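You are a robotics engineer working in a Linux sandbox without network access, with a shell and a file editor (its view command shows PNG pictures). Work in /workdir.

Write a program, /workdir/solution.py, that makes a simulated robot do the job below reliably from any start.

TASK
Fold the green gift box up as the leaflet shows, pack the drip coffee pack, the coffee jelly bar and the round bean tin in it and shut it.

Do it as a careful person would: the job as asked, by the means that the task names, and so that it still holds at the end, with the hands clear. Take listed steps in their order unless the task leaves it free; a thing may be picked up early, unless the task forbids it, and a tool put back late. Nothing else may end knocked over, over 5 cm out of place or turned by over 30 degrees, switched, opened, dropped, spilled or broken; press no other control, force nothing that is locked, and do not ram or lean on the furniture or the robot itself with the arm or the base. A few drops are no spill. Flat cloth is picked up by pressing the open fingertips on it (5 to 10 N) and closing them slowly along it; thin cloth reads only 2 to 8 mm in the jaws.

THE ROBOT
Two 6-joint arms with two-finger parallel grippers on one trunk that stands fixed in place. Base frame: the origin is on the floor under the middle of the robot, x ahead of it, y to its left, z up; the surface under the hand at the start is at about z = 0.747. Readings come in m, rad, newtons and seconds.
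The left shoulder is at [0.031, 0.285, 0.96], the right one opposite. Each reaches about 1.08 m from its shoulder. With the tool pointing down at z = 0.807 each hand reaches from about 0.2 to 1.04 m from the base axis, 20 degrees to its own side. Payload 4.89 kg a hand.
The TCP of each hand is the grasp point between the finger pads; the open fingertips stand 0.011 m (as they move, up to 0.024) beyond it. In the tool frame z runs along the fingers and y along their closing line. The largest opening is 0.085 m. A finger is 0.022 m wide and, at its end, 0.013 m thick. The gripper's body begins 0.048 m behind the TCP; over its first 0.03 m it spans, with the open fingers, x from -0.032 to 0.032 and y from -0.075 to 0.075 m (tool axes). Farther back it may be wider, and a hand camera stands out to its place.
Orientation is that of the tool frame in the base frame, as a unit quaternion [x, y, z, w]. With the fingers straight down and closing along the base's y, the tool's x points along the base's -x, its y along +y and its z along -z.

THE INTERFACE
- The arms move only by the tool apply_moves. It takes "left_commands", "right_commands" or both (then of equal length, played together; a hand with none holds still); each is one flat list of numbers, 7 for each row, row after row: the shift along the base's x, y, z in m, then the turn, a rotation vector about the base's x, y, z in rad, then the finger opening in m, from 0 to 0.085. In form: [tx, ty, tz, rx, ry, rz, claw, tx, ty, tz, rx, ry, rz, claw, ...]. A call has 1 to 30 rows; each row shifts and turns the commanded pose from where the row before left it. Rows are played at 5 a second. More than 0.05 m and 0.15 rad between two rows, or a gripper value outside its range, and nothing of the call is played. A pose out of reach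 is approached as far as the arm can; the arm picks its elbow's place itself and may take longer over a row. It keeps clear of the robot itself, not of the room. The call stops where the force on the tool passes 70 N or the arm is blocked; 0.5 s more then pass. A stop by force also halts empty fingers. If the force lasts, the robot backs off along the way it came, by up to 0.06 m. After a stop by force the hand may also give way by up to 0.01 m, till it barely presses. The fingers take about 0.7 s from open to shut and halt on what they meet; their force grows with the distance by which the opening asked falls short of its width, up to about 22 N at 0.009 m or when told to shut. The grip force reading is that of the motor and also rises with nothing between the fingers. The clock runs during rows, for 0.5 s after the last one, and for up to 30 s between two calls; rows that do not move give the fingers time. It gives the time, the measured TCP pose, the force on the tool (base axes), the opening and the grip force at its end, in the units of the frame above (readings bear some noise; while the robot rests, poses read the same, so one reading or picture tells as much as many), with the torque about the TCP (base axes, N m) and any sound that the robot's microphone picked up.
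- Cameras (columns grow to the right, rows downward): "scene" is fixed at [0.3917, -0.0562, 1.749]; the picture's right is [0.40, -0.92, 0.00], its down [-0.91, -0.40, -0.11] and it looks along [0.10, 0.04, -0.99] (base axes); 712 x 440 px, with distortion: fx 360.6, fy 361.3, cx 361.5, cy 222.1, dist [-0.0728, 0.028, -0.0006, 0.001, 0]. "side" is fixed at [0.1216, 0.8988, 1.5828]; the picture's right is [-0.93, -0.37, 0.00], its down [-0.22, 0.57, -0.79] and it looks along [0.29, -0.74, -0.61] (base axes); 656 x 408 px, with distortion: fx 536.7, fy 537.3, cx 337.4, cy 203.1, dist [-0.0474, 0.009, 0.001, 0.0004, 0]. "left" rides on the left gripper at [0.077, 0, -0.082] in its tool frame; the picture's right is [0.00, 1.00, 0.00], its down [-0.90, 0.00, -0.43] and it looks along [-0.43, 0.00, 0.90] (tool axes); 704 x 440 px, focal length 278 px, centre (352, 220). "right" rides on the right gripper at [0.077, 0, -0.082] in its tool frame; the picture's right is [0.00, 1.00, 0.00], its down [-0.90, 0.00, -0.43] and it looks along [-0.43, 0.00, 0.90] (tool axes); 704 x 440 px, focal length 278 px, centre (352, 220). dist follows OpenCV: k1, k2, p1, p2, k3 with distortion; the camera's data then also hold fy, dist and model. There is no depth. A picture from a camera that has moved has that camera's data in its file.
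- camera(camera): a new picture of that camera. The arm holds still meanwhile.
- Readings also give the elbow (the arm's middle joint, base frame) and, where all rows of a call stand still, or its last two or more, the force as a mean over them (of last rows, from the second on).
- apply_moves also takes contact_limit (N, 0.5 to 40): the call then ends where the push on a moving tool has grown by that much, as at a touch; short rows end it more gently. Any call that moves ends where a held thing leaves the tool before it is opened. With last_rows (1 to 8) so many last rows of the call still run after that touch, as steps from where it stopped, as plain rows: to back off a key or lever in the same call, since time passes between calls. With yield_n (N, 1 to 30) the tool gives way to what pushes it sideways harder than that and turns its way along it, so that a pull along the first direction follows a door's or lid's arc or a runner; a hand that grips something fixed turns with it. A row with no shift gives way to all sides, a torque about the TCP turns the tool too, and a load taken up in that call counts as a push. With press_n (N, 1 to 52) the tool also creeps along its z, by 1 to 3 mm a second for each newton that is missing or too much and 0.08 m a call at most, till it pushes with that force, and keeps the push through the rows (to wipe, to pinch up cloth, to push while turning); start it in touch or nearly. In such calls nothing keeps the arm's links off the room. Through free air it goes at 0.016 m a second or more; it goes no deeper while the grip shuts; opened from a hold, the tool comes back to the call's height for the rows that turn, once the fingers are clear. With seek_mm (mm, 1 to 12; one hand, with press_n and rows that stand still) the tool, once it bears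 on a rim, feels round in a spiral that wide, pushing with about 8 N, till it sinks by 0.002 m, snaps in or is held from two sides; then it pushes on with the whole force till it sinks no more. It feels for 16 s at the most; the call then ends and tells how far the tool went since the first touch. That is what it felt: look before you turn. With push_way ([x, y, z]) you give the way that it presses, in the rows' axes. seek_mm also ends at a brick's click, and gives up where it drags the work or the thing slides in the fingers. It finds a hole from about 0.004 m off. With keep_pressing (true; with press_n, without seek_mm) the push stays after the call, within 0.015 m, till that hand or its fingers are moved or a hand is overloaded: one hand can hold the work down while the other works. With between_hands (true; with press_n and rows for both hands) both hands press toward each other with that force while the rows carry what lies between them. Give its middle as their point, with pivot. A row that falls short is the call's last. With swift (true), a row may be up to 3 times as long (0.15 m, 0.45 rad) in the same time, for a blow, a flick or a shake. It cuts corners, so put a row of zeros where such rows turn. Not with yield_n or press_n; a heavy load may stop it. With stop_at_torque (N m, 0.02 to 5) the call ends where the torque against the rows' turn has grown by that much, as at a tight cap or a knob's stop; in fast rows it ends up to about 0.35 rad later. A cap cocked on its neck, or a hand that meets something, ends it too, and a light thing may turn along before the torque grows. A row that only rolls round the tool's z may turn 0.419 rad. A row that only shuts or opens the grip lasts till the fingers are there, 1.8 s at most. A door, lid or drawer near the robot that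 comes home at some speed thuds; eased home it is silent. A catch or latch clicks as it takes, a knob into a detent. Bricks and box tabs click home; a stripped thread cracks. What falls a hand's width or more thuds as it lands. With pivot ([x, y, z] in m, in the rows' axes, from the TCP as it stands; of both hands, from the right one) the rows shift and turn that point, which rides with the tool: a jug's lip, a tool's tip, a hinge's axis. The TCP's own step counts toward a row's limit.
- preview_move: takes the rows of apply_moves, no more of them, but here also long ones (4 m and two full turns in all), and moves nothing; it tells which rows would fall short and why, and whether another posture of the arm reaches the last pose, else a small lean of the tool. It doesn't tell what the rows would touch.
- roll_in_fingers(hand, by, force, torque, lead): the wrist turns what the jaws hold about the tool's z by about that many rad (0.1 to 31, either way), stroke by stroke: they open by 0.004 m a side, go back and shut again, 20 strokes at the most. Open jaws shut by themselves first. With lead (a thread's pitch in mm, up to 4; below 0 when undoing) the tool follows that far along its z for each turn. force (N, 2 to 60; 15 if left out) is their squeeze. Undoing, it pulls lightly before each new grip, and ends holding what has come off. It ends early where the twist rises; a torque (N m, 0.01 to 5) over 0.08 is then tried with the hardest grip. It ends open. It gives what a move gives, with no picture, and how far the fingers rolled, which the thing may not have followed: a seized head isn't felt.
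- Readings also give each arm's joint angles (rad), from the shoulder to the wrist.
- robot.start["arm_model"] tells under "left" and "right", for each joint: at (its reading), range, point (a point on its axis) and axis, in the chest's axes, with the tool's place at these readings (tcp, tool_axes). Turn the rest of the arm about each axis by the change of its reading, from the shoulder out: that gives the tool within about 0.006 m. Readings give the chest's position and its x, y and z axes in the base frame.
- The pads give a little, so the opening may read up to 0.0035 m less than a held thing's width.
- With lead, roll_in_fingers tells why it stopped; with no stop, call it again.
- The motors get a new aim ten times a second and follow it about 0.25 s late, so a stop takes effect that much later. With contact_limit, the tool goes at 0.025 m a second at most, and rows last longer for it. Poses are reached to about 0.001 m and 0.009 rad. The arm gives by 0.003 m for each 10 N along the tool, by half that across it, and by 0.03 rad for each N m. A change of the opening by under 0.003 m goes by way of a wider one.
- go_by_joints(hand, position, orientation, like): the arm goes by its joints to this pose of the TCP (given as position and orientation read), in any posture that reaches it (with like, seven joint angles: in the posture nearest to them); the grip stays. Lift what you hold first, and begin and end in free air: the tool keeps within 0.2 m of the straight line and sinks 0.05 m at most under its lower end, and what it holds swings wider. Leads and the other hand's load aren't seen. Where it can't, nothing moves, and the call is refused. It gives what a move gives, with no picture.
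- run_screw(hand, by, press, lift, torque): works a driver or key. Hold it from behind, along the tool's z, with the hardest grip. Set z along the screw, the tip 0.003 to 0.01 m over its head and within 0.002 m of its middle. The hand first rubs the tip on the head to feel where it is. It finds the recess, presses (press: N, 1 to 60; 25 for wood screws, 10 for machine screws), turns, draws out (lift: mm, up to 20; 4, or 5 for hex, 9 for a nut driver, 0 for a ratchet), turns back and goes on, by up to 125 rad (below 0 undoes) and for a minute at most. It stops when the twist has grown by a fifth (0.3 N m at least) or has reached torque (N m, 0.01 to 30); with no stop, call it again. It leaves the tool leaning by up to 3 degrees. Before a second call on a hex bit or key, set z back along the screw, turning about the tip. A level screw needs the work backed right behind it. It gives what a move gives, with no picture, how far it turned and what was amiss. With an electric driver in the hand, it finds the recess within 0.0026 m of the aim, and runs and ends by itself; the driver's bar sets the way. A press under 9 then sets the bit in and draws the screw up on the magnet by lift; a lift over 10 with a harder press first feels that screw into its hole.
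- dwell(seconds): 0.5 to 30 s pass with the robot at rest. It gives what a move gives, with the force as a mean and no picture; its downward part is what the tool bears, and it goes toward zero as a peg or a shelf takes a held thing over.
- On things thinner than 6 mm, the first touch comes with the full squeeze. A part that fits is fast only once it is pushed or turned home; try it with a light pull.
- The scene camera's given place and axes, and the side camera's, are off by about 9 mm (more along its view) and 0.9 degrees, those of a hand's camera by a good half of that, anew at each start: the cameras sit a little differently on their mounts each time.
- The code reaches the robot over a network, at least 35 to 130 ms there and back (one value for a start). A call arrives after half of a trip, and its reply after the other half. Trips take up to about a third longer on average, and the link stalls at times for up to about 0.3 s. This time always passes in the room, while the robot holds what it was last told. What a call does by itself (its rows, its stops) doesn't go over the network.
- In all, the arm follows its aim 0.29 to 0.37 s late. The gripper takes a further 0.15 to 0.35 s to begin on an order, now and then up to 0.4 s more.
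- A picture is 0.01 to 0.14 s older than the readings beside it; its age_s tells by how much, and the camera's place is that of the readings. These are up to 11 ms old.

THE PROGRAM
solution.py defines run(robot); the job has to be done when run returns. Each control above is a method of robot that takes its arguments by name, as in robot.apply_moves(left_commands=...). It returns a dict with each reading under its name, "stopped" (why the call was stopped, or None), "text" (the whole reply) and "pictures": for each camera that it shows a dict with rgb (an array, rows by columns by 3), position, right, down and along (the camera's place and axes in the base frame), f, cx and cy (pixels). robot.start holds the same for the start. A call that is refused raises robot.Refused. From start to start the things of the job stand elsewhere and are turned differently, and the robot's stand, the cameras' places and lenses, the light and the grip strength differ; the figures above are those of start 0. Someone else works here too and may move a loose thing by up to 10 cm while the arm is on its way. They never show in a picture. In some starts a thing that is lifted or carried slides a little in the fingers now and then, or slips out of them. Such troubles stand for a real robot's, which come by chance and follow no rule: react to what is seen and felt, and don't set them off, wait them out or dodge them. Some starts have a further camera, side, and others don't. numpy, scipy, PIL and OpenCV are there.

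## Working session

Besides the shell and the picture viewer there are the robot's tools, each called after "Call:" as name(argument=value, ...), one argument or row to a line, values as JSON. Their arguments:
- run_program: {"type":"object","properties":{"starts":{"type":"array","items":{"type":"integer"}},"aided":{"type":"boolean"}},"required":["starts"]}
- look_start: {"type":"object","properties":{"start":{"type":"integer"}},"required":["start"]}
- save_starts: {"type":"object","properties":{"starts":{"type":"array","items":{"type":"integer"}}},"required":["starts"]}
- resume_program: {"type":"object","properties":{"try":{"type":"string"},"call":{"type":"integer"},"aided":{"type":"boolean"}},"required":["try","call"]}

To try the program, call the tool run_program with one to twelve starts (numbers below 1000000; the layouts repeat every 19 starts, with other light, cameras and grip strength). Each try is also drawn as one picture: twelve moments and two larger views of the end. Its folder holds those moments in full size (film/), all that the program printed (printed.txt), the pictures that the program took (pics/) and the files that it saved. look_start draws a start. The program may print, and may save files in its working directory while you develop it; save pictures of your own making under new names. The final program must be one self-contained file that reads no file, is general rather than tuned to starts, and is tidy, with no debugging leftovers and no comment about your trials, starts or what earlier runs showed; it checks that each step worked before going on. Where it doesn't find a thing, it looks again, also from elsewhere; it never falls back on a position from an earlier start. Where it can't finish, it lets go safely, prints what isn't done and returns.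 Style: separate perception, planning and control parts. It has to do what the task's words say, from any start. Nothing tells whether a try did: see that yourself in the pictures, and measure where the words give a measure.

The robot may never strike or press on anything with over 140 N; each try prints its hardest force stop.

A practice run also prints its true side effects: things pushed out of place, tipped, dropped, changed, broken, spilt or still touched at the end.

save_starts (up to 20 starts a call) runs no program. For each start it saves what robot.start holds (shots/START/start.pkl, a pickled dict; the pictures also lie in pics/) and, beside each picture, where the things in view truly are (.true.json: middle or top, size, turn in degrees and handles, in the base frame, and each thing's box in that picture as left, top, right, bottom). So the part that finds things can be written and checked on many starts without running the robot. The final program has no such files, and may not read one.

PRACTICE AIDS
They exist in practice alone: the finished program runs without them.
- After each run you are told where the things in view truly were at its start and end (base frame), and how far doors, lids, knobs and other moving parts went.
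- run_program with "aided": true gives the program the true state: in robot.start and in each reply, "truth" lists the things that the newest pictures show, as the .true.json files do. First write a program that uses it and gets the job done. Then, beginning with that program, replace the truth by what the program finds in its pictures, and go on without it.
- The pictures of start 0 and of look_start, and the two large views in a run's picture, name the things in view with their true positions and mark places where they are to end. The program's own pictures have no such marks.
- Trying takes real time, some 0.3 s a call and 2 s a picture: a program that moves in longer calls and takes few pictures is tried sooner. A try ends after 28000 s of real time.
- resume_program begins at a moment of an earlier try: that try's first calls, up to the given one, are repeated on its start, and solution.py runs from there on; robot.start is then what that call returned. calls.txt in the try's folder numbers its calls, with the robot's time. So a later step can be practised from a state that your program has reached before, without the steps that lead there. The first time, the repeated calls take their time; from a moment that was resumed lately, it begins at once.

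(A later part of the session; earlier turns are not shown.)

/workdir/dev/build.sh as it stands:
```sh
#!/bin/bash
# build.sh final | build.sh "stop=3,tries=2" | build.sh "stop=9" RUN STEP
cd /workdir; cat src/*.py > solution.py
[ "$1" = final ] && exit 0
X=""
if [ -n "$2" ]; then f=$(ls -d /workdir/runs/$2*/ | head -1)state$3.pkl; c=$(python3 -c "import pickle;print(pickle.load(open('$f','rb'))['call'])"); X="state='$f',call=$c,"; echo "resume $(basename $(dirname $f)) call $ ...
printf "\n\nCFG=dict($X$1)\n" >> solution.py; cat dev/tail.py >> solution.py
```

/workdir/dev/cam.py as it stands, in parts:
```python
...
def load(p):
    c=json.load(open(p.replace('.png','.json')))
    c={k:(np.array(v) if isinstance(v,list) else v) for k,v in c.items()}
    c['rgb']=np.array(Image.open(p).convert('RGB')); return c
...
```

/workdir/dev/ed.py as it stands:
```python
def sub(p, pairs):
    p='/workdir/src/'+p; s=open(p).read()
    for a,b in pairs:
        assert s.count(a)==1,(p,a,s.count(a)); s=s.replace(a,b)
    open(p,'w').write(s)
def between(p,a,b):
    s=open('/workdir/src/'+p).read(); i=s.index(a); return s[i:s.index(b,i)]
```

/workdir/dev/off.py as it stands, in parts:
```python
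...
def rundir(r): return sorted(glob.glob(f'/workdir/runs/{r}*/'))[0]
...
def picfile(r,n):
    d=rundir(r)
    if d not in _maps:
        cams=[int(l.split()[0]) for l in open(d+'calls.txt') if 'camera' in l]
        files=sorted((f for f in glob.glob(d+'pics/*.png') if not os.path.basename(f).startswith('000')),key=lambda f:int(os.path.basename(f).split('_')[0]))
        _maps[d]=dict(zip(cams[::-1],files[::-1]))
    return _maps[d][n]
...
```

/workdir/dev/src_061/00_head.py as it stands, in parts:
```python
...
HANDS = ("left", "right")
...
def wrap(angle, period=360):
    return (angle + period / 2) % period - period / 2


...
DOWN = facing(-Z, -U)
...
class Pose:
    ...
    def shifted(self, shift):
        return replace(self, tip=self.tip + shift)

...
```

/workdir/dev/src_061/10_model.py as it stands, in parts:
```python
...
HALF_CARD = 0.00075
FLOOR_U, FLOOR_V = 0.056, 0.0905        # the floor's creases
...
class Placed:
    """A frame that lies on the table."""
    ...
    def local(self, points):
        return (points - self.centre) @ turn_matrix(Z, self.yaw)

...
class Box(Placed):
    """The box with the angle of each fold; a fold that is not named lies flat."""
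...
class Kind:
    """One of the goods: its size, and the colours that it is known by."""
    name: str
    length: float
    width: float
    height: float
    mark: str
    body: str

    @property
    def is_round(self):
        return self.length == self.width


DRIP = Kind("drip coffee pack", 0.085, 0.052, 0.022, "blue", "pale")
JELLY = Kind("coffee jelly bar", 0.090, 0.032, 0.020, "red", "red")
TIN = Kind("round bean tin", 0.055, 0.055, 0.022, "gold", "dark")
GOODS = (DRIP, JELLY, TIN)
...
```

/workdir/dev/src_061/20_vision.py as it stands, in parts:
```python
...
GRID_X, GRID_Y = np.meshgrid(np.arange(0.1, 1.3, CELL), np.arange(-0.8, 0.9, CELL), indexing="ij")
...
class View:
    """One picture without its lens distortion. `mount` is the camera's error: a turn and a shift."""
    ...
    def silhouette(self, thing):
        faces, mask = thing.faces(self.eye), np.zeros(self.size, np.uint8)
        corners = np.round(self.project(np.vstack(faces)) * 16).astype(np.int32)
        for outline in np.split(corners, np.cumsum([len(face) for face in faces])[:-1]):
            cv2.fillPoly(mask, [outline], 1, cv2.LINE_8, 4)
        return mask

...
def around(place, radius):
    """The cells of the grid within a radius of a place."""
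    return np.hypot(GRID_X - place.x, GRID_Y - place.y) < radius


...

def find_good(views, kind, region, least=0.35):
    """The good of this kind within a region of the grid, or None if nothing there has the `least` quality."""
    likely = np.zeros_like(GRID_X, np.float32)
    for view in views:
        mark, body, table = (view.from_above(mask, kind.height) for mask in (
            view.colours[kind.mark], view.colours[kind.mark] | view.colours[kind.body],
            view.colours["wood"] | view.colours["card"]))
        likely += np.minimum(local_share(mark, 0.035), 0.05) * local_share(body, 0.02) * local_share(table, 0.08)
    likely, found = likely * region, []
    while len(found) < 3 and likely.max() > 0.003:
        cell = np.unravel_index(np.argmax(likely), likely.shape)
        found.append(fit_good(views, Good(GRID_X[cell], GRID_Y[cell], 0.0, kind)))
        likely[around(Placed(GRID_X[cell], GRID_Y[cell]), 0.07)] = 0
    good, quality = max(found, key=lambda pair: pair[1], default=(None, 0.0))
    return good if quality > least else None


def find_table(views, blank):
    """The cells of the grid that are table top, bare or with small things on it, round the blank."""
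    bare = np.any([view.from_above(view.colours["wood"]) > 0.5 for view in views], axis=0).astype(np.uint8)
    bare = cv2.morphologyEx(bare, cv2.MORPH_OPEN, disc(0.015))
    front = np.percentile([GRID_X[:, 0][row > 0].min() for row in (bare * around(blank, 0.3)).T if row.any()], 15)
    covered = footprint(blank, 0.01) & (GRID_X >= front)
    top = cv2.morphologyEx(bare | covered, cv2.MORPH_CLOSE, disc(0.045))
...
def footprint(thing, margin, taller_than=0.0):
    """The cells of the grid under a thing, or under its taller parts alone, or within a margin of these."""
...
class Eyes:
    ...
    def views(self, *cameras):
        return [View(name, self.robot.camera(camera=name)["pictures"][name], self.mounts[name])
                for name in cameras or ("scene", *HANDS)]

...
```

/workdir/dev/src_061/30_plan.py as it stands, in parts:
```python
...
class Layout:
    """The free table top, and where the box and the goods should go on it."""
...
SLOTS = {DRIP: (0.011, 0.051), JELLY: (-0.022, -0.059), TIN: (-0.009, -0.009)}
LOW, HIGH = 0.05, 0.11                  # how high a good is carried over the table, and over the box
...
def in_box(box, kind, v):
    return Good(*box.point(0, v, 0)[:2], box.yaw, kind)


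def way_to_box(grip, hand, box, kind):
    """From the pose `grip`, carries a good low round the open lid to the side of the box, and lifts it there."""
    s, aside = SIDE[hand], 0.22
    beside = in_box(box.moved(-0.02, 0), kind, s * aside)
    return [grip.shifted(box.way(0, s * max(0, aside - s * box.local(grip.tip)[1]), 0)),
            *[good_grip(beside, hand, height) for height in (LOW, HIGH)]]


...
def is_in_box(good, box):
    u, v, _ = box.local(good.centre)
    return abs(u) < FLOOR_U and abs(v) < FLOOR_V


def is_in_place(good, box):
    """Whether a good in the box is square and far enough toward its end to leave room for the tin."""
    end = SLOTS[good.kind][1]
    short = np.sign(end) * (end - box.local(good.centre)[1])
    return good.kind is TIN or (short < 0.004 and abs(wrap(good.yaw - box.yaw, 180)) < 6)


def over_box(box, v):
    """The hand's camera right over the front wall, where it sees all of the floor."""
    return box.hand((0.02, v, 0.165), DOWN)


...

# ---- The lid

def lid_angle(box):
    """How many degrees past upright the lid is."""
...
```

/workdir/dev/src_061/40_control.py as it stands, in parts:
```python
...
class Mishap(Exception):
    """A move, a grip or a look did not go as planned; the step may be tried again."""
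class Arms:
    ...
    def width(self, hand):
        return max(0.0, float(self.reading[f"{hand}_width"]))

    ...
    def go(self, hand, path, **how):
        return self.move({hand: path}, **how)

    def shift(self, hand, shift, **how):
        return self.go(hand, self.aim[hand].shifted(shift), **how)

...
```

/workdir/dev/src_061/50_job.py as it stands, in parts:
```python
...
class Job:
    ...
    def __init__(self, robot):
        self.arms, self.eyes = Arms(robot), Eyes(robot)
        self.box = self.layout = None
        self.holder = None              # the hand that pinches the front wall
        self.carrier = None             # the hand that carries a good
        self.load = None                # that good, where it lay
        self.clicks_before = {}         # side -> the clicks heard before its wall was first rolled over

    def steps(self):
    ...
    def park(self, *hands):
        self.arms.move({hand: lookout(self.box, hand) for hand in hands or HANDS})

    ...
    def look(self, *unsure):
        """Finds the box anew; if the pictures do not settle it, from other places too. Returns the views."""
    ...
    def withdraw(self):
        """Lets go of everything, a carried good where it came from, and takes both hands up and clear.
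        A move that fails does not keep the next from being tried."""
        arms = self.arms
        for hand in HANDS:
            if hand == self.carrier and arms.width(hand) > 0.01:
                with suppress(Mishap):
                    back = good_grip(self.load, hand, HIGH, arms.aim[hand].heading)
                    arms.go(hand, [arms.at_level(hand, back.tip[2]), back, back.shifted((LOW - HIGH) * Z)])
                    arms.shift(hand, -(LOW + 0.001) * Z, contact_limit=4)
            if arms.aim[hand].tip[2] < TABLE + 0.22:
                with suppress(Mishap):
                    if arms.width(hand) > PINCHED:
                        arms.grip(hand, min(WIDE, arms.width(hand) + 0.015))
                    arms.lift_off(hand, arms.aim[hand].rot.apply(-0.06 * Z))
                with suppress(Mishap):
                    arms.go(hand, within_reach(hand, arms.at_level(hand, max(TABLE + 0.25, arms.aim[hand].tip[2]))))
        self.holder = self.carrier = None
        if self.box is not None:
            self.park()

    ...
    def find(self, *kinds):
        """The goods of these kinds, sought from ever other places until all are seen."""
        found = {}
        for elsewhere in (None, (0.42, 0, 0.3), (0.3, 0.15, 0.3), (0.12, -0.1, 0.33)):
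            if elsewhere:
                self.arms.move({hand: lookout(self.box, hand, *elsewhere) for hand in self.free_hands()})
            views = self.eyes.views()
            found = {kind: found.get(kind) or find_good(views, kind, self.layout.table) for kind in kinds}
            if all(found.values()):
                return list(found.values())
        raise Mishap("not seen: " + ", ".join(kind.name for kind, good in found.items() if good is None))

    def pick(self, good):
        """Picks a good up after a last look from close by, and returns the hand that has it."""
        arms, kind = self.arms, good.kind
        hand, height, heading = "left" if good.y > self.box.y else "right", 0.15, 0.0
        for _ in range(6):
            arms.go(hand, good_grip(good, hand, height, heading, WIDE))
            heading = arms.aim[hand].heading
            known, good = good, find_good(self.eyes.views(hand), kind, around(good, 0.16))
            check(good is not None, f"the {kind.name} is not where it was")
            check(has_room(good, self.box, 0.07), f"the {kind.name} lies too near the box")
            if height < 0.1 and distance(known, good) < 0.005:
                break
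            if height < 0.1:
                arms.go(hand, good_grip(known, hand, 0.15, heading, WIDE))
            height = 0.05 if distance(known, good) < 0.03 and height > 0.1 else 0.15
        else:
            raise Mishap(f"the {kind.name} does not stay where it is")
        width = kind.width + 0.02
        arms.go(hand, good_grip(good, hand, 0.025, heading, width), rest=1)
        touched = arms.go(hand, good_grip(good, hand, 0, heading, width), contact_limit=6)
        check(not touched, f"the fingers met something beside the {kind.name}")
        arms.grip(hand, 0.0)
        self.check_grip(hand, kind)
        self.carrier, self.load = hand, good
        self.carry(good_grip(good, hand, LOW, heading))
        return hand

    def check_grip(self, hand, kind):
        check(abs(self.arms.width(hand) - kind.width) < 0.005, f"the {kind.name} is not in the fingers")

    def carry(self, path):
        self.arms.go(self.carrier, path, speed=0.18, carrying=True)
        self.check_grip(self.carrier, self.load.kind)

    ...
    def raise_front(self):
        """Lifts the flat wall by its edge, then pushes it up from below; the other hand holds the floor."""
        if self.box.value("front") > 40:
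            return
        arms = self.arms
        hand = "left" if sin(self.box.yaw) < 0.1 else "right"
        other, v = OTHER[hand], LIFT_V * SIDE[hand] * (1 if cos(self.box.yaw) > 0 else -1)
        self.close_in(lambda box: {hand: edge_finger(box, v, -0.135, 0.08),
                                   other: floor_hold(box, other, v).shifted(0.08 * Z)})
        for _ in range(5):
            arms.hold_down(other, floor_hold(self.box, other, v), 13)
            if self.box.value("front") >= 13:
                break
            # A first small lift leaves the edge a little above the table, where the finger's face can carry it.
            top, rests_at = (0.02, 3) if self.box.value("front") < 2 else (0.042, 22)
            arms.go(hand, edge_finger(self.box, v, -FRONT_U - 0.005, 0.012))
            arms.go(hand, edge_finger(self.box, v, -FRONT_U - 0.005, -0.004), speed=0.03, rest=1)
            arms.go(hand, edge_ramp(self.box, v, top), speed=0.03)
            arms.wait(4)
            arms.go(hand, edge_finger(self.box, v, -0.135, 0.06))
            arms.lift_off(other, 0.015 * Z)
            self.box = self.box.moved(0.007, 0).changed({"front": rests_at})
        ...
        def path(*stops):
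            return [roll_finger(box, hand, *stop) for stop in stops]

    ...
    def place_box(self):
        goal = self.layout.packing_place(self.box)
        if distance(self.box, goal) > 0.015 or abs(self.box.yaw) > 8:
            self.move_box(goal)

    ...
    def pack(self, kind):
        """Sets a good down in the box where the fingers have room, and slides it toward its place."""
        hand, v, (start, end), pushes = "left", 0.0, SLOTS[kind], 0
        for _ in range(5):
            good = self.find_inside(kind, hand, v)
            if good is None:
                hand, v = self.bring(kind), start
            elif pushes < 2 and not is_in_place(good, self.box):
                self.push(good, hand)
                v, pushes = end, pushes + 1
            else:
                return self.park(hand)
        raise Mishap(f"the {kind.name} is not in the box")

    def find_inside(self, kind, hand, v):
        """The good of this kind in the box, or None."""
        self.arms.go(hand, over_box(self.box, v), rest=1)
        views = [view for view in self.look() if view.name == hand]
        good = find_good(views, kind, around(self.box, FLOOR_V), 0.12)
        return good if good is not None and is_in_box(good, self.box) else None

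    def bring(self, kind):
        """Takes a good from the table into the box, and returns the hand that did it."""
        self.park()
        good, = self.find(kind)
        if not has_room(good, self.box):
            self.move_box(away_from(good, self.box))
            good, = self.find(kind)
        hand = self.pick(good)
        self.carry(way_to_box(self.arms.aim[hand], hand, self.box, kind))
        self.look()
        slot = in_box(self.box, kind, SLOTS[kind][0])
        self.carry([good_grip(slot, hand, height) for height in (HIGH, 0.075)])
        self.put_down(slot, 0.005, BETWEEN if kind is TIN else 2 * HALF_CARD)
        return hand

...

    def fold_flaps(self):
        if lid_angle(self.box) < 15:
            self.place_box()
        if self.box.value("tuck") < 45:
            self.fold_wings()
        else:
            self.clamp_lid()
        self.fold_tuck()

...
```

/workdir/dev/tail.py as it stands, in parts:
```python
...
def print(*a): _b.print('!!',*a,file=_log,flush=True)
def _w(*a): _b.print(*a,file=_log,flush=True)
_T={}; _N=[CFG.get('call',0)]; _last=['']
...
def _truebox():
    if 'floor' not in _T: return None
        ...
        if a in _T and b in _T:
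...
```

Call:
resume_program(
  try="058_start160",
  call=319,
  aided=true,
)

```text
start 160: the program ran to its end; ended at 591 s after 100 calls; force stops 0; side effects: none; picture: runs/062_start160/film.png
truly, at the start (base frame, m): green gift box middle [0.707, 0.159, 0.748], turned -61.0 degrees; drip coffee pack middle [0.71, 0.468, 0.758], turned -36.0 degrees; green gift box inside top [0.71, 0.161, 0.749], turned -61.0 degrees; coffee jelly bar middle [0.882, 0.33, 0.759], turned -61.0 degrees; round bean tin middle [0.702, -0.23, 0.758], turned -28.0 degrees; green gift box right front ear middle [0.687, 0.018, 0.748], turned to -0.0 degrees (shut 90.0, open 0.0); green gift box front wall middle [0.63, 0.116, 0.748], turned to 0.0 degrees (shut 90.0, open 0.0); green gift box right outer wall middle [0.767, 0.052, 0.748], turned to -0.0 degrees (shut 90.0, open 0.0); green gift box right wall top middle [0.784, 0.022, 0.748], turned to -0.0 degrees (shut 90.0, open 0.0); green gift box left inner wall middle [0.613, 0.326, 0.748], turned to -0.0 degrees (shut 90.0, open 0.0); green gift box right inner wall middle [0.8, -0.007, 0.748], turned to -0.0 degrees (shut 90.0, open 0.0); green gift box left wall top middle [0.63, 0.296, 0.748], turned to -0.0 degrees (shut 90.0, open 0.0); green gift box left back ear middle [0.726, 0.3, 0.748], turned to 0.0 degrees (shut 90.0, open 0.0); green gift box left outer wall middle [0.646, 0.267, 0.748], turned to 0.0 degrees (shut 90.0, open 0.0); green gift box left lid wing middle [0.808, 0.339, 0.748], turned to 0.0 degrees (shut 90.0, open 0.0); green gift box left front ear middle [0.576, 0.216, 0.748], turned to 0.0 degrees (shut 90.0, open 0.0)
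truly, at the end (base frame, m): green gift box middle [0.605, 0.06, 0.748], turned -89.0 degrees; drip coffee pack middle [0.598, 0.201, 0.758], turned -4.0 degrees; green gift box inside top [0.609, 0.06, 0.749], turned -89.0 degrees; coffee jelly bar middle [0.843, 0.476, 0.757], turned 0.0 degrees; round bean tin middle [0.699, -0.275, 0.758], turned -27.0 degrees; green gift box left lid wing middle [0.667, 0.168, 0.868], turned to 0.3 degrees (shut 90.0, open 0.0); green gift box right lid wing middle [0.673, -0.045, 0.868], turned to -0.9 degrees (shut 90.0, open 0.0); green gift box tuck flap middle [0.677, 0.062, 0.95], turned to 0.2 degrees (shut 90.0, open 0.0); green gift box right wall top middle [0.607, -0.029, 0.812], turned to 89.0 degrees (shut 90.0, open 0.0); green gift box left wall top middle [0.603, 0.149, 0.812], turned to 89.1 degrees (shut 90.0, open 0.0); green gift box right outer wall middle [0.607, -0.031, 0.78], turned to 89.6 degrees (shut 90.0, open 0.0); green gift box left outer wall middle [0.603, 0.151, 0.78], turned to 89.6 degrees (shut 90.0, open 0.0); green gift box right inner wall middle [0.607, -0.026, 0.781], turned to 90.4 degrees (shut 90.0, open 0.0); green gift box left inner wall middle [0.603, 0.146, 0.781], turned to 90.3 degrees (shut 90.0, open 0.0); green gift box left back ear middle [0.636, 0.15, 0.78], turned to 89.5 degrees (shut 90.0, open 0.0); green gift box left front ear middle [0.571, 0.148, 0.779], turned to 89.5 degrees (shut 90.0, open 0.0)
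truly, parts that move: green gift box right front ear turns from 90 (shut) to 0 (open) degrees: -0 at the start, -0 to 89.5 on the way, 89.5 at the end; green gift box front wall turns from 90 (shut) to 0 (open) degrees: 0 at the start, 0 to 89 on the way, 89 at the end; green gift box right outer wall turns from 90 (shut) to 0 (open) degrees: -0 at the start, -0 to 89.6 on the way, 89.6 at the end; green gift box right wall top turns from 90 (shut) to 0 (open) degrees: -0 at the start, -0 to 89 on the way, 89 at the end; green gift box left inner wall turns from 90 (shut) to 0 (open) degrees: -0 at the start, -0 to 90.3 on the way, 90.3 at the end; green gift box right inner wall turns from 90 (shut) to 0 (open) degrees: -0 at the start, -0 to 90.4 on the way, 90.4 at the end; green gift box left wall top turns from 90 (shut) to 0 (open) degrees: -0 at the start, -0 to 89.1 on the way, 89.1 at the end; green gift box left back ear turns from 90 (shut) to 0 (open) degrees: 0 at the start, 0 to 89.5 on the way, 89.5 at the end
FAILED pack the drip coffee pack
```

```bash
cd /workdir; grep -n "DROP\|GOOD\|!!\|cof=" runs/062_start160/log.txt | cut -c1-170 | tail -32; ls runs/062_start160/pics | tail -22 | grep png | tr '\n' ' '; cat dev/mont.py
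```

```text
3:  320 500s find_inside:1515<pack:1503 L[0,1,0]w0.3 x=605 y=68 yaw=0 tilt=0 rw=-1 lw=0 tu=0 rb=89 lb=89 ro=90 lo=90 ri=90 rbe=90 li=90 rfe=90 fr=89 lbe=90 lfe=90 ba=86 l
5:GOOD 323 coffee none
7:GOOD 327 coffee (713,470,-33) q0.88 e(3.3,2.3,3)
9:GOOD 329 coffee (713,467,-36) q0.97 e(2.6,-1.1,-0)
11:GOOD 331 coffee (714,466,-36) q0.91 e(4.4,-1.8,0)
14:  334 515s pick:1260<bring:1527 L[0,0,-1]w51.1 cof=(711,470,11,-35,0)
15:  335 516s carry:1270<pick:1263 L[0,1,0]w51.1 cof=(710,469,60,-35,0)
16:  336 519s carry:1270<bring:1528 L[-1,1,0]w51.1 cof=(584,289,121,0,0)
18:DROP coffee 0.095 row 4 0.08
19:  340 523s carry:1270<bring:1531 L[0,0,1]w64.3 y=60 cof=(598,201,11,-4,180)
21:!! Trouble: the drip coffee pack is not in the fingers.
29:GOOD 354 coffee none
31:GOOD 358 coffee none
33:GOOD 362 coffee none
35:GOOD 366 coffee none
37:GOOD 370 coffee none
38:!! Trouble: not seen: drip coffee pack.
43:GOOD 378 coffee none
45:GOOD 382 coffee none
47:GOOD 386 coffee none
49:GOOD 390 coffee none
51:GOOD 394 coffee none
52:!! Trouble: not seen: drip coffee pack.
57:GOOD 402 coffee none
59:GOOD 406 coffee none
61:GOOD 410 coffee none
63:GOOD 414 coffee none
65:GOOD 418 coffee none
66:!! Trouble: not seen: drip coffee pack.
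67:!! FAILED pack the drip coffee pack it failed at every try
450_left.png 451_right.png 453_scene.png 454_left.png 455_right.png 457_scene.png 458_left.png 459_right.png 461_scene.png 462_left.png 463_right.png import sys
from PIL import Image
def mont(files,out,cols=2,scale=1.0):
    ims=[Image.open(f).convert('RGB') if isinstance(f,str) else f for f in files]
    ims=[i.resize((int(i.width*scale),int(i.height*scale)),Image.LANCZOS) for i in ims]
    w=max(i.width for i in ims);h=max(i.height for i in ims)
    W=Image.new('RGB',(w*cols,h*((len(ims)+cols-1)//cols)))
    for j,i in enumerate(ims): W.paste(i,((j%cols)*w,(j//cols)*h))
    W.save(out)
if __name__=='__main__':
    mont(sys.argv[4:],sys.argv[1],int(sys.argv[2]),float(sys.argv[3]))
```

```bash
cd /workdir; p=runs/062_start160/pics; ls $p | grep png | sed -n 1,200p | tr '\n' ' ' | cut -c1-900; python3 dev/mont.py dev/m.png 2 0.85 $(ls $p/*.png | tail -12 | head -4)
```

```text
364_right.png 366_scene.png 367_left.png 368_right.png 370_scene.png 371_left.png 372_right.png 374_left.png 376_left.png 382_scene.png 383_left.png 384_right.png 387_scene.png 388_right.png 393_scene.png 394_left.png 395_right.png 397_scene.png 398_left.png 399_right.png 401_scene.png 402_left.png 403_right.png 405_scene.png 406_left.png 407_right.png 409_scene.png 410_left.png 411_right.png 413_scene.png 414_left.png 415_right.png 417_scene.png 418_left.png 419_right.png 421_scene.png 422_left.png 423_right.png 425_scene.png 426_left.png 427_right.png 429_scene.png 430_left.png 431_right.png 433_scene.png 434_left.png 435_right.png 437_scene.png 438_left.png 439_right.png 441_scene.png 442_left.png 443_right.png 445_scene.png 446_left.png 447_right.png 449_scene.png 450_left.png 451_right.png 453_scene.png 454_left.png 455_right.png 457_scene.png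 458_left.png 459_right.png 461_scene.pn
```

View /workdir/dev/m.png

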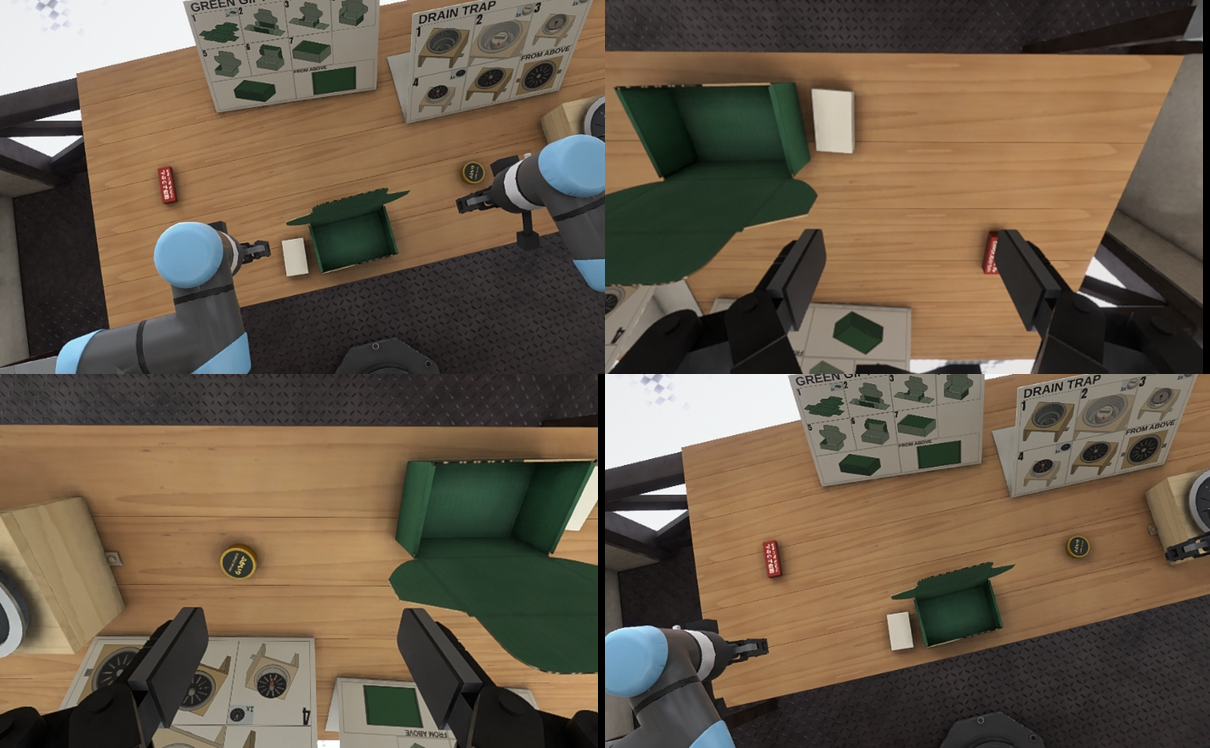

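```bash
cd /workdir
cat > dev/e1.py <<'E'
job.place_box()
for kind in GOODS:
    try: job.bring(kind)
    except Mishap as m: job.withdraw()
    job.look(); arms.go('left',over_box(job.box,0)); job.eyes.views('left'); job.park(); job.look()
    b=_truebox()
    _w('LAND',*[f"{k.name.split()[-2]}:{np.round(b.local(np.array(_T[k.name]['centre']))*1e3).astype(int).tolist()} yaw{wrap(_T[k.name]['yaw']-b.yaw,180):.0f} tilt{_T[k.name].get('tilt',0)}" for k in GOODS])
E
dev/build.sh "exp='e1',drop=dict(coffee=0.08,jelly=0.095,bean=0.095)" 058_start160 11
```

```text
resume 058_start160 call 319
```

Call:
resume_program(
  try="058_start160",
  call=319,
  aided=true,
)

```text
start 160: the program ran to its end; ended at 603 s after 104 calls; force stops 0; side effects: none; picture: runs/063_start160/film.png
truly, at the start (base frame, m): green gift box middle [0.707, 0.159, 0.748], turned -61.0 degrees; drip coffee pack middle [0.71, 0.468, 0.758], turned -36.0 degrees; green gift box inside top [0.71, 0.161, 0.749], turned -61.0 degrees; coffee jelly bar middle [0.882, 0.33, 0.759], turned -61.0 degrees; round bean tin middle [0.702, -0.23, 0.758], turned -28.0 degrees; green gift box right front ear middle [0.687, 0.018, 0.748], turned to -0.0 degrees (shut 90.0, open 0.0); green gift box front wall middle [0.63, 0.116, 0.748], turned to 0.0 degrees (shut 90.0, open 0.0); green gift box right outer wall middle [0.767, 0.052, 0.748], turned to -0.0 degrees (shut 90.0, open 0.0); green gift box right wall top middle [0.784, 0.022, 0.748], turned to -0.0 degrees (shut 90.0, open 0.0); green gift box left inner wall middle [0.613, 0.326, 0.748], turned to -0.0 degrees (shut 90.0, open 0.0); green gift box right inner wall middle [0.8, -0.007, 0.748], turned to -0.0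 degrees (shut 90.0, open 0.0); green gift box left wall top middle [0.63, 0.296, 0.748], turned to -0.0 degrees (shut 90.0, open 0.0); green gift box left back ear middle [0.726, 0.3, 0.748], turned to 0.0 degrees (shut 90.0, open 0.0); green gift box left outer wall middle [0.646, 0.267, 0.748], turned to 0.0 degrees (shut 90.0, open 0.0); green gift box left lid wing middle [0.808, 0.339, 0.748], turned to 0.0 degrees (shut 90.0, open 0.0); green gift box left front ear middle [0.576, 0.216, 0.748], turned to 0.0 degrees (shut 90.0, open 0.0)
truly, at the end (base frame, m): green gift box middle [0.605, 0.062, 0.748], turned -89.0 degrees; drip coffee pack middle [0.603, 0.108, 0.76], turned -1.0 degrees; green gift box inside top [0.609, 0.062, 0.749], turned -89.0 degrees; coffee jelly bar middle [0.594, 0.174, 0.757], turned 3.0 degrees; round bean tin middle [0.602, -0.127, 0.758], turned 29.0 degrees; green gift box left lid wing middle [0.667, 0.17, 0.868], turned to 0.3 degrees (shut 90.0, open 0.0); green gift box right lid wing middle [0.673, -0.043, 0.868], turned to -0.9 degrees (shut 90.0, open 0.0); green gift box tuck flap middle [0.676, 0.064, 0.95], turned to 0.2 degrees (shut 90.0, open 0.0); green gift box right wall top middle [0.607, -0.026, 0.812], turned to 89.0 degrees (shut 90.0, open 0.0); green gift box left wall top middle [0.603, 0.151, 0.812], turned to 89.1 degrees (shut 90.0, open 0.0); green gift box right outer wall middle [0.607, -0.029, 0.78], turned to 89.6 degrees (shut 90.0, open 0.0); green gift box left outer wall middle [0.603, 0.153, 0.78], turned to 89.6 degrees (shut 90.0, open 0.0); green gift box right inner wall middle [0.607, -0.024, 0.781], turned to 90.4 degrees (shut 90.0, open 0.0); green gift box left inner wall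 middle [0.603, 0.148, 0.781], turned to 90.3 degrees (shut 90.0, open 0.0); green gift box left back ear middle [0.636, 0.152, 0.78], turned to 89.5 degrees (shut 90.0, open 0.0); green gift box right front ear middle [0.575, -0.027, 0.779], turned to 89.5 degrees (shut 90.0, open 0.0)
truly, parts that move: green gift box right front ear turns from 90 (shut) to 0 (open) degrees: -0 at the start, -0 to 89.5 on the way, 89.5 at the end; green gift box front wall turns from 90 (shut) to 0 (open) degrees: 0 at the start, 0 to 89 on the way, 89 at the end; green gift box right outer wall turns from 90 (shut) to 0 (open) degrees: -0 at the start, -0 to 89.6 on the way, 89.6 at the end; green gift box right wall top turns from 90 (shut) to 0 (open) degrees: -0 at the start, -0 to 89 on the way, 89 at the end; green gift box left inner wall turns from 90 (shut) to 0 (open) degrees: -0 at the start, -0 to 90.3 on the way, 90.3 at the end; green gift box right inner wall turns from 90 (shut) to 0 (open) degrees: -0 at the start, -0 to 90.4 on the way, 90.4 at the end; green gift box left wall top turns from 90 (shut) to 0 (open) degrees: -0 at the start, -0 to 89.1 on the way, 89.1 at the end; green gift box left back ear turns from 90 (shut) to 0 (open) degrees: 0 at the start, 0 to 89.5 on the way, 89.5 at the end
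```

```bash
cd /workdir; grep "LAND\|!!" runs/063_start160/log.txt | cut -c1-200;  dev/build.sh "exp='e1',drop=dict(coffee=0.065,jelly=0.08,bean=0.08)" 058_start160 11
```

```text
LAND coffee:[-2, 45, 13] yaw-2 tilt180 jelly:[240, 407, 10] yaw-0 tilt0 bean:[92, -344, 11] yaw-27 tilt0
LAND coffee:[-1, 46, 13] yaw-2 tilt180 jelly:[-9, 112, 10] yaw2 tilt0 bean:[87, -339, 11] yaw-28 tilt0
LAND coffee:[-1, 46, 13] yaw-2 tilt180 jelly:[-9, 112, 10] yaw2 tilt0 bean:[-7, -189, 11] yaw28 tilt180
resume 058_start160 call 319
```

Call:
resume_program(
  try="058_start160",
  call=319,
  aided=true,
)

```text
start 160: the program ran to its end; ended at 608 s after 104 calls; force stops 0; side effects: none; picture: runs/064_start160/film.png
truly, at the start (base frame, m): green gift box middle [0.707, 0.159, 0.748], turned -61.0 degrees; drip coffee pack middle [0.71, 0.468, 0.758], turned -36.0 degrees; green gift box inside top [0.71, 0.161, 0.749], turned -61.0 degrees; coffee jelly bar middle [0.882, 0.33, 0.759], turned -61.0 degrees; round bean tin middle [0.702, -0.23, 0.758], turned -28.0 degrees; green gift box right front ear middle [0.687, 0.018, 0.748], turned to -0.0 degrees (shut 90.0, open 0.0); green gift box front wall middle [0.63, 0.116, 0.748], turned to 0.0 degrees (shut 90.0, open 0.0); green gift box right outer wall middle [0.767, 0.052, 0.748], turned to -0.0 degrees (shut 90.0, open 0.0); green gift box right wall top middle [0.784, 0.022, 0.748], turned to -0.0 degrees (shut 90.0, open 0.0); green gift box left inner wall middle [0.613, 0.326, 0.748], turned to -0.0 degrees (shut 90.0, open 0.0); green gift box right inner wall middle [0.8, -0.007, 0.748], turned to -0.0 degrees (shut 90.0, open 0.0); green gift box left wall top middle [0.63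, 0.296, 0.748], turned to -0.0 degrees (shut 90.0, open 0.0); green gift box left back ear middle [0.726, 0.3, 0.748], turned to 0.0 degrees (shut 90.0, open 0.0); green gift box left outer wall middle [0.646, 0.267, 0.748], turned to 0.0 degrees (shut 90.0, open 0.0); green gift box left lid wing middle [0.808, 0.339, 0.748], turned to 0.0 degrees (shut 90.0, open 0.0); green gift box left front ear middle [0.576, 0.216, 0.748], turned to 0.0 degrees (shut 90.0, open 0.0)
truly, at the end (base frame, m): green gift box middle [0.605, 0.068, 0.748], turned -90.0 degrees; drip coffee pack middle [0.601, 0.114, 0.775], turned 1.0 degrees; green gift box inside top [0.609, 0.068, 0.749], turned -90.0 degrees; coffee jelly bar middle [0.592, 0.231, 0.757], turned 0.0 degrees; round bean tin middle [0.598, -0.12, 0.758], turned 28.0 degrees; green gift box left lid wing middle [0.669, 0.175, 0.868], turned to 0.3 degrees (shut 90.0, open 0.0); green gift box right lid wing middle [0.671, -0.038, 0.868], turned to -0.9 degrees (shut 90.0, open 0.0); green gift box tuck flap middle [0.676, 0.068, 0.95], turned to 0.2 degrees (shut 90.0, open 0.0); green gift box right wall top middle [0.605, -0.021, 0.812], turned to 89.0 degrees (shut 90.0, open 0.0); green gift box left wall top middle [0.604, 0.157, 0.812], turned to 89.1 degrees (shut 90.0, open 0.0); green gift box right outer wall middle [0.605, -0.023, 0.78], turned to 89.6 degrees (shut 90.0, open 0.0); green gift box left outer wall middle [0.604, 0.159, 0.78], turned to 89.6 degrees (shut 90.0, open 0.0); green gift box right inner wall middle [0.605, -0.018, 0.781], turned to 90.4 degrees (shut 90.0, open 0.0); green gift box left inner wall middle [0.604, 0.154, 0.781], turned to 90.3 degrees (shut 90.0, open 0.0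); green gift box right back ear middle [0.639, -0.021, 0.78], turned to 89.5 degrees (shut 90.0, open 0.0); green gift box left back ear middle [0.637, 0.157, 0.78], turned to 89.5 degrees (shut 90.0, open 0.0)
truly, parts that move: green gift box right front ear turns from 90 (shut) to 0 (open) degrees: -0 at the start, -0 to 89.5 on the way, 89.5 at the end; green gift box front wall turns from 90 (shut) to 0 (open) degrees: 0 at the start, 0 to 89 on the way, 89 at the end; green gift box right outer wall turns from 90 (shut) to 0 (open) degrees: -0 at the start, -0 to 89.6 on the way, 89.6 at the end; green gift box right wall top turns from 90 (shut) to 0 (open) degrees: -0 at the start, -0 to 89 on the way, 89 at the end; green gift box left inner wall turns from 90 (shut) to 0 (open) degrees: -0 at the start, -0 to 90.3 on the way, 90.3 at the end; green gift box right inner wall turns from 90 (shut) to 0 (open) degrees: -0 at the start, -0 to 90.4 on the way, 90.4 at the end; green gift box left wall top turns from 90 (shut) to 0 (open) degrees: -0 at the start, -0 to 89.1 on the way, 89.1 at the end; green gift box left back ear turns from 90 (shut) to 0 (open) degrees: 0 at the start, 0 to 89.5 on the way, 89.5 at the end
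```

```bash
cd /workdir; grep "LAND\|!!" runs/064_start160/log.txt | cut -c1-200; f=""; for r in 063 064; do f="$f $(ls runs/${r}_start160/pics/*left.png | tail -2)"; done; python3 dev/mont.py dev/m.png 2 0.8 $f
```

```text
LAND coffee:[-4, 46, 28] yaw1 tilt90 jelly:[240, 407, 10] yaw-0 tilt0 bean:[92, -344, 11] yaw-27 tilt0
LAND coffee:[-4, 46, 28] yaw1 tilt90 jelly:[-12, 163, 10] yaw-0 tilt0 bean:[92, -344, 11] yaw-27 tilt0
LAND coffee:[-4, 46, 28] yaw1 tilt90 jelly:[-12, 163, 10] yaw-0 tilt0 bean:[-8, -188, 11] yaw28 tilt180
```

View /workdir/dev/m.png

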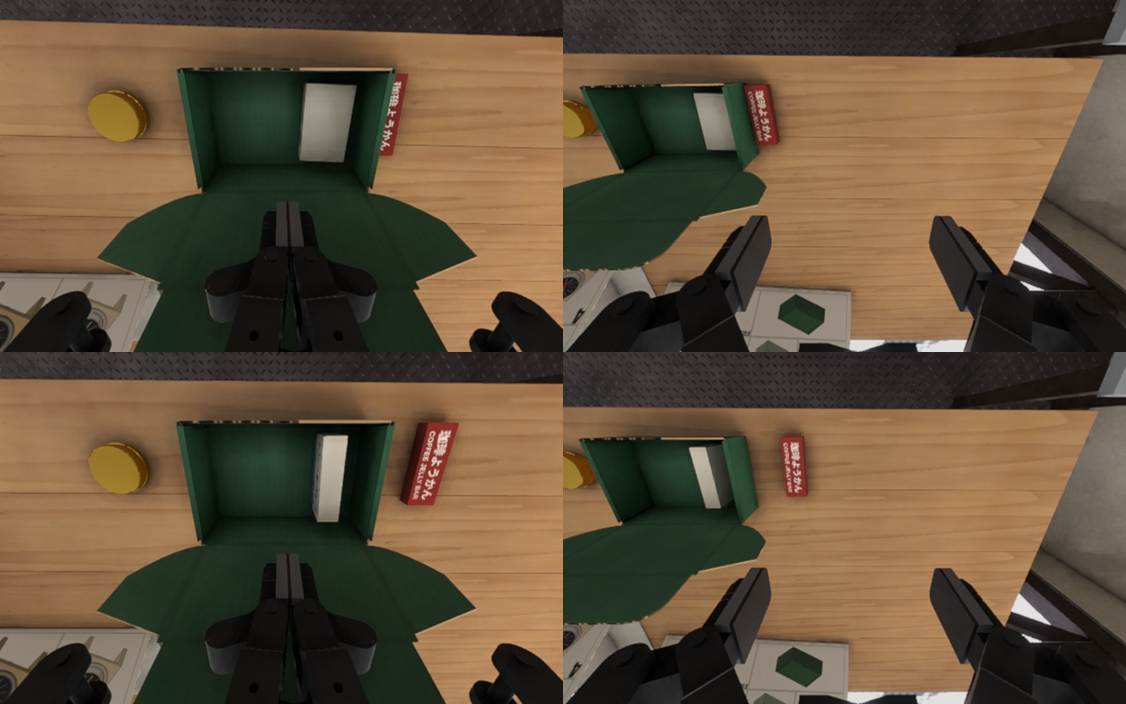

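```bash
cd /workdir; cat dev/ed.py; grep -n "find_good\|is TIN\|\.kind\b" src/*.py | grep -v "^src/10" | cut -c1-150 | wc -l
cat > /tmp/e.py <<'E'
import sys; sys.path.insert(0,'/workdir/dev')
from ed import sub
sub('10_model.py',[('''    """One of the goods: its size, and the colours that it is known by."""
    name: str
    length: float
    width: float
    height: float
    mark: str
    body: str

    @property
    def is_round(self):
        return self.length == self.width
''','''    """One of the goods: its size as it lies, and the colours that it is known by."""
    name: str
    length: float = field(compare=False)
    width: float = field(compare=False)
    height: float = field(compare=False)
    mark: str = field(compare=False)
    body: str = field(compare=False)
    underside: str = field(compare=False)

    @property
    def is_round(self):
        return self.length == self.width

    @property
    def is_on_its_side(self):
        return self.height > self.width

    def tumbled(self):
        """The other ways in which it may lie after a fall: face down, and on its side."""
        face_down = replace(self, mark=self.underside)
        return [face_down, replace(face_down, width=self.height, height=self.width)]
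'''),('"blue", "pale")','"blue", "pale", "pale")'),('"red", "red")','"red", "red", "red")'),('"gold", "dark")','"gold", "dark", "gold")')])
sub('20_vision.py',[('''def find_good(views, kind, region, least=0.35):
    """The good of this kind within a region of the grid, or None if nothing there has the `least` quality."""
''','''def fit_likely_goods(views, kind, region):
    """What fit_good makes of the places in a region of the grid that look most like this kind."""
'''),('''        likely[around(Placed(GRID_X[cell], GRID_Y[cell]), 0.07)] = 0
''','''        likely[around(Placed(GRID_X[cell], GRID_Y[cell]), 0.07)] = 0
    return found


def find_good(views, kind, region, fallen, least=0.35):
    """The good of this kind within a region, or None if nothing there has the `least` quality. One that has
    fallen need not lie face up, but must then match more closely, as its other faces are plain."""
    found = fit_likely_goods(views, kind, region)
    for tumbled in kind.tumbled() if fallen else ():
        found += [(good, quality - 0.2) for good, quality in fit_likely_goods(views, tumbled, region)]
''')])
sub('30_plan.py',[('return good.kind is TIN or','return good.kind == TIN or'),
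('''# ---- The lid

def lid_angle''','''def toppling(box, good):
    """A fingertip's place on a good that stands on its side, and the shift that tips it toward where there is room."""
    u, v, _ = box.local(good.centre)
    way = np.sign(SLOTS[good.kind][1])
    if way * v + good.kind.width / 2 + good.kind.height > FLOOR_V - 0.008:
        way = -way
    return box.hand((u, v, good.kind.height + 2 * HALF_CARD), DOWN), box.way(0, way * 0.03, 0)


# ---- The lid

def lid_angle''')])
sub('50_job.py',[('''        self.load = None                # that good, where it lay
''','''        self.load = None                # that good, where it lay
        self.fallen = set()             # the kinds that may have tumbled, since carrying them went wrong
'''),
('''        for hand in HANDS:
            if hand == self.carrier and arms.width(hand) > 0.01:''','''        if self.carrier:
            self.fallen.add(self.load.kind)
        for hand in HANDS:
            if hand == self.carrier and arms.width(hand) > 0.01:'''),
('''            found = {kind: found.get(kind) or find_good(views, kind, self.layout.table) for kind in kinds}
''','''            found = {kind: found.get(kind) or find_good(views, kind, self.layout.table, kind in self.fallen)
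                     for kind in kinds}
'''),
('''        arms, kind = self.arms, good.kind
        hand, height, heading =''','''        arms, kind = self.arms, GOODS[GOODS.index(good.kind)]
        hand, height, heading ='''),
('find_good(self.eyes.views(hand), kind, around(good, 0.16))','find_good(self.eyes.views(hand), kind, around(good, 0.16), kind in self.fallen)'),
('        width = kind.width + 0.02\n','        width = good.kind.width + 0.02\n'),
('''        self.check_grip(hand, kind)
        self.carrier''','''        self.check_grip(hand, good.kind)
        self.carrier'''),
('''        for _ in range(5):
            good = self.find_inside(kind, hand, v)
            if good is None:
                hand, v = self.bring(kind), start
''','''        for _ in range(6):
            good = self.find_inside(kind, hand, v)
            if good is None:
                hand, v = self.bring(kind), start
            elif pushes < 1 and good.kind.is_on_its_side and kind != TIN:
                self.topple(good, hand)
                pushes += 1
'''),
('elif pushes < 2 and not is_in_place','elif pushes < 2 + (kind in self.fallen) and not is_in_place'),
('around(self.box, FLOOR_V), 0.12)','around(self.box, FLOOR_V), kind in self.fallen, 0.12)'),
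('''        hand = self.pick(good)
        self.carry(way_to_box(self.arms.aim[hand], hand, self.box, kind))
        self.look()
        slot = in_box(self.box, kind, SLOTS[kind][0])''','''        hand = self.pick(good)
        self.carry(way_to_box(self.arms.aim[hand], hand, self.box, self.load.kind))
        self.look()
        slot = in_box(self.box, self.load.kind, SLOTS[kind][0])'''),
('BETWEEN if kind is TIN','BETWEEN if kind == TIN'),
('''    def fold_flaps(self):''','''    def topple(self, good, hand):
        """Lays a good flat that stands on its side in the box."""
        arms, (top, shift) = self.arms, toppling(self.box, good)
        arms.go(hand, top.shifted(0.012 * Z))
        arms.go(hand, top.shifted(-0.004 * Z), contact_limit=2)
        arms.shift(hand, shift, speed=0.04)
        arms.shift(hand, HIGH * Z)

    def fold_flaps(self):'''),
])
E
python3 /tmp/e.py; grep -n "HALF_CARD =\|FLOOR_U, FLOOR_V\|FLOOR_V =" src/10_model.py | head -3; sed -n 1,12p dev/off.py | cut -c1-200
```

```text
def sub(p, pairs):
    p='/workdir/src/'+p; s=open(p).read()
    for a,b in pairs:
        assert s.count(a)==1,(p,a,s.count(a)); s=s.replace(a,b)
    open(p,'w').write(s)
def between(p,a,b):
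    s=open('/workdir/src/'+p).read(); i=s.index(a); return s[i:s.index(b,i)]
17
5:HALF_CARD = 0.00075
6:FLOOR_U, FLOOR_V = 0.056, 0.0905        # the floor's creases
34:        "floor": (None, 0 * U, U, both_sides([(-FLOOR_U, FLOOR_V), (FLOOR_U, FLOOR_V)])),
"""offline helpers: exec this; gives the program's namespace + loaders"""
import glob,json,pickle,sys,os
exec(''.join(open(f).read() for f in sorted(glob.glob('/workdir/src/*.py'))))
def rundir(r): return sorted(glob.glob(f'/workdir/runs/{r}*/'))[0]
_maps={}
def picfile(r,n):
    d=rundir(r)
    if d not in _maps:
        cams=[int(l.split()[0]) for l in open(d+'calls.txt') if 'camera' in l]
        files=sorted((f for f in glob.glob(d+'pics/*.png') if not os.path.basename(f).startswith('000')),key=lambda f:int(os.path.basename(f).split('_')[0]))
        _maps[d]=dict(zip(cams[::-1],files[::-1]))
    return _maps[d][n]
```

```bash
cd /workdir; cat > /tmp/e.py <<'E'
import sys; sys.path.insert(0,'/workdir/dev')
from ed import sub, between
sub('50_job.py',[('self.arms, GOODS[GOODS.index(good.kind)]','self.arms, good.kind'),
(between('50_job.py','        hand, v, (start, end), pushes =','    def find_inside'),
'''        hand, v, (start, end), nudges = "left", 0.0, SLOTS[kind], 0
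        for _ in range(6):
            good = self.find_inside(kind, hand, v)
            if good is None:
                hand, v = self.bring(kind), start
            elif nudges < 3 and not is_in_place(good, self.box):
                nudge = self.topple if good.kind.is_on_its_side else self.push
                nudge(good, hand)
                v, nudges = end, nudges + 1
            else:
                return self.park(hand)
        raise Mishap(f"the {kind.name} is not in the box")

''')])
sub('30_plan.py',[(between('30_plan.py','def is_in_place','def over_box'),
'''def is_in_place(good, box):
    """Whether a good in the box is flat, square and far enough toward its end to leave room for the tin."""
    end = SLOTS[good.kind][1]
    short = np.sign(end) * (end - box.local(good.centre)[1])
    is_square = abs(wrap(good.yaw - box.yaw, 180)) < 6 and not good.kind.is_on_its_side
    return good.kind == TIN or (short < 0.004 and is_square)


''')])
E
python3 /tmp/e.py
cat > dev/t_tumbled.py <<'E'
exec(open('/workdir/dev/off.py').read())
from PIL import Image
def load(d,n,name,mount):
    f=picfile(os.path.basename(d[:-1]),n); p=json.load(open(f[:-4]+'.json')); p['rgb']=np.array(Image.open(f).convert('RGB')); return View(name,p,np.array(mount))
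for d in sorted(glob.glob('/workdir/runs/058_*/')):
    if not os.path.exists(d+'state14.pkl'): continue
    st=pickle.load(open(d+'state14.pkl','rb')); c=st['call']; box=Box(**st['box'])
    cams=[int(l.split()[0]) for l in open(d+'calls.txt') if 'camera' in l and int(l.split()[0])>c][:6]
    vs=[]
    for n in cams:
        nm=os.path.basename(picfile(os.path.basename(d[:-1]),n)).split('_')[1][:-4]; vs.append(load(d,n,nm,st['mounts'][nm]))
    out=[]
    for k in DRIP.tumbled()+JELLY.tumbled():
        f=[(g,q) for g,q in fit_likely_goods(vs[3:],k,st['table']&~around(box,0.1)) if not is_in_box(g,box)]
        out.append('%.2f'%max([q for g,q in f],default=0))
    ins=[]
    for k in [DRIP]+DRIP.tumbled()+[JELLY]+JELLY.tumbled()+[TIN]+TIN.tumbled():
        f=[(g,q) for g,q in fit_likely_goods([v for v in vs[:3] if v.name=='left'],k,around(box,FLOOR_V)) if is_in_box(g,box)]
        ins.append('%.2f'%max([q for g,q in f],default=0))
    print(d[-9:],'outside (none there)',*out,'| inside',*ins,flush=True)
E
timeout 550 python3 dev/t_tumbled.py
```

```text
start134/ outside (none there) 0.69 0.43 0.00 0.00 | inside 0.74 0.77 0.36 0.52 0.52 0.24 0.00 0.00 0.00
start139/ outside (none there) 0.59 0.51 0.00 0.04 | inside 0.79 0.81 0.36 0.62 0.62 0.45 0.00 0.00 0.00
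start140/ outside (none there) 0.49 0.53 0.00 0.00 | inside 0.81 0.82 0.49 0.73 0.73 0.44 0.00 0.00 0.00
start142/ outside (none there) 0.50 0.50 0.00 0.00 | inside 0.76 0.77 0.34 0.42 0.42 0.32 0.00 0.00 0.00
start143/ outside (none there) 0.72 0.54 0.00 0.00 | inside 0.63 0.65 0.27 0.65 0.65 0.38 0.00 0.00 0.00
start144/ outside (none there) 0.59 0.56 0.00 0.00 | inside 0.37 0.45 0.23 0.26 0.26 0.25 0.00 0.00 0.00
start145/ outside (none there) 0.68 0.50 0.00 0.00 | inside 0.82 0.85 0.40 0.68 0.68 0.43 0.00 0.00 0.00
start149/ outside (none there) 0.69 0.50 0.00 0.00 | inside 0.55 0.55 0.33 0.59 0.59 0.37 0.00 0.00 0.00
start151/ outside (none there) 0.59 0.45 0.00 0.00 | inside 0.82 0.79 0.40 0.73 0.73 0.48 0.00 0.00 0.00
start157/ outside (none there) 0.62 0.46 0.00 0.00 | inside 0.40 0.45 0.15 0.43 0.43 0.15 0.00 0.00 0.00
start160/ outside (none there) 0.56 0.47 0.00 0.00 | inside 0.74 0.69 0.43 0.65 0.65 0.44 0.00 0.00 0.00
```

```bash
cd /workdir; cat > dev/t_tumbled2.py <<'E'
exec(open('/workdir/dev/off.py').read())
from PIL import Image
def load(d,n,mounts):
    f=picfile(os.path.basename(d[:-1]),n); nm=os.path.basename(f).split('_')[1][:-4]; p=json.load(open(f[:-4]+'.json')); p['rgb']=np.array(Image.open(f).convert('RGB')); return View(nm,p,np.array(mounts[nm]))
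def per_view(vs,g):
    out=[]
    for view in vs:
        mask=view.silhouette(g); ring=cv2.dilate(mask,np.ones((11,11)))>cv2.dilate(mask,np.ones((5,5)))
        if mask.sum()>80:
            i,t=mask>0,view.colours['wood']|view.colours['card']; out.append('%.2f/%.2f/%.2f'%(view.colours['pale'][i].mean(),t[i].mean(),t[ring].mean()))
        else: out.append('-')
    return out
for d in sorted(glob.glob('/workdir/runs/058_*/'))[:8]+[rundir('062')]:
    last='062' in d
    sf=(rundir('058_start160') if last else d)+'state14.pkl'
    if not os.path.exists(sf): continue
    st=pickle.load(open(sf,'rb')); c=st['call']; box=Box(**st['box'])
    cams=[int(l.split()[0]) for l in open(d+'calls.txt') if 'camera' in l]
    cams=cams[-12:-9] if last else [n for n in cams if n>c][3:6]
    vs=[load(d,n,st['mounts']) for n in cams]; lay=Layout(st['table'],box)
    for k in DRIP.tumbled()[:1+last]:
        for g,q in fit_likely_goods(vs,k,st['table']):
            if q>0.45 and not is_in_box(g,box): print(d[-9:],'%.2f'%q,np.round([g.x,g.y],2),'on table %.2f'%st['table'][footprint(g,0.02)].mean(),*per_view(vs,g),flush=True)
E
timeout 550 python3 dev/t_tumbled2.py
```

```text
start139/ 0.59 [1.07 0.26] on table 0.41 0.74/0.20/0.62 0.89/0.08/0.70 0.55/0.08/0.45
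start139/ 0.57 [ 1.06 -0.09] on table 0.36 0.93/0.03/0.59 0.47/0.02/0.32 0.98/0.00/0.57
start140/ 0.49 [ 0.99 -0.28] on table 0.39 0.96/0.00/0.29 0.99/0.00/0.49 0.90/0.09/0.39
start142/ 0.50 [1.1  0.17] on table 0.37 0.91/0.04/0.50 1.00/0.00/0.51 0.02/0.02/0.14
start143/ 0.72 [ 1.08 -0.18] on table 0.34 0.98/0.00/0.66 0.42/0.22/0.42 0.98/0.00/0.72
start144/ 0.52 [0.93 0.27] on table 0.34 0.85/0.05/0.49 1.00/0.00/0.52 0.60/0.04/0.29
start144/ 0.59 [0.91 0.25] on table 0.35 0.67/0.21/0.61 0.90/0.06/0.68 0.72/0.05/0.36
start145/ 0.68 [ 1.02 -0.2 ] on table 0.13 0.98/0.00/0.59 0.42/0.12/0.32 1.00/0.00/0.68
start145/ 0.46 [1.05 0.15] on table 0.29 0.85/0.09/0.31 0.99/0.01/0.47 0.00/0.00/0.00
start160/ 0.96 [0.6 0.2] on table 1.00 0.97/0.02/1.00 0.95/0.04/1.00 0.29/0.71/0.94
start160/ 0.54 [1.05 0.29] on table 0.34 0.96/0.01/0.45 0.98/0.01/0.54 0.15/0.01/0.32
start160/ 0.57 [ 1.02 -0.08] on table 0.35 0.93/0.04/0.55 0.17/0.00/0.30 0.99/0.01/0.57
start160/ 0.60 [0.6  0.21] on table 1.00 0.94/0.06/0.68 0.92/0.08/0.69 0.40/0.59/0.95
```

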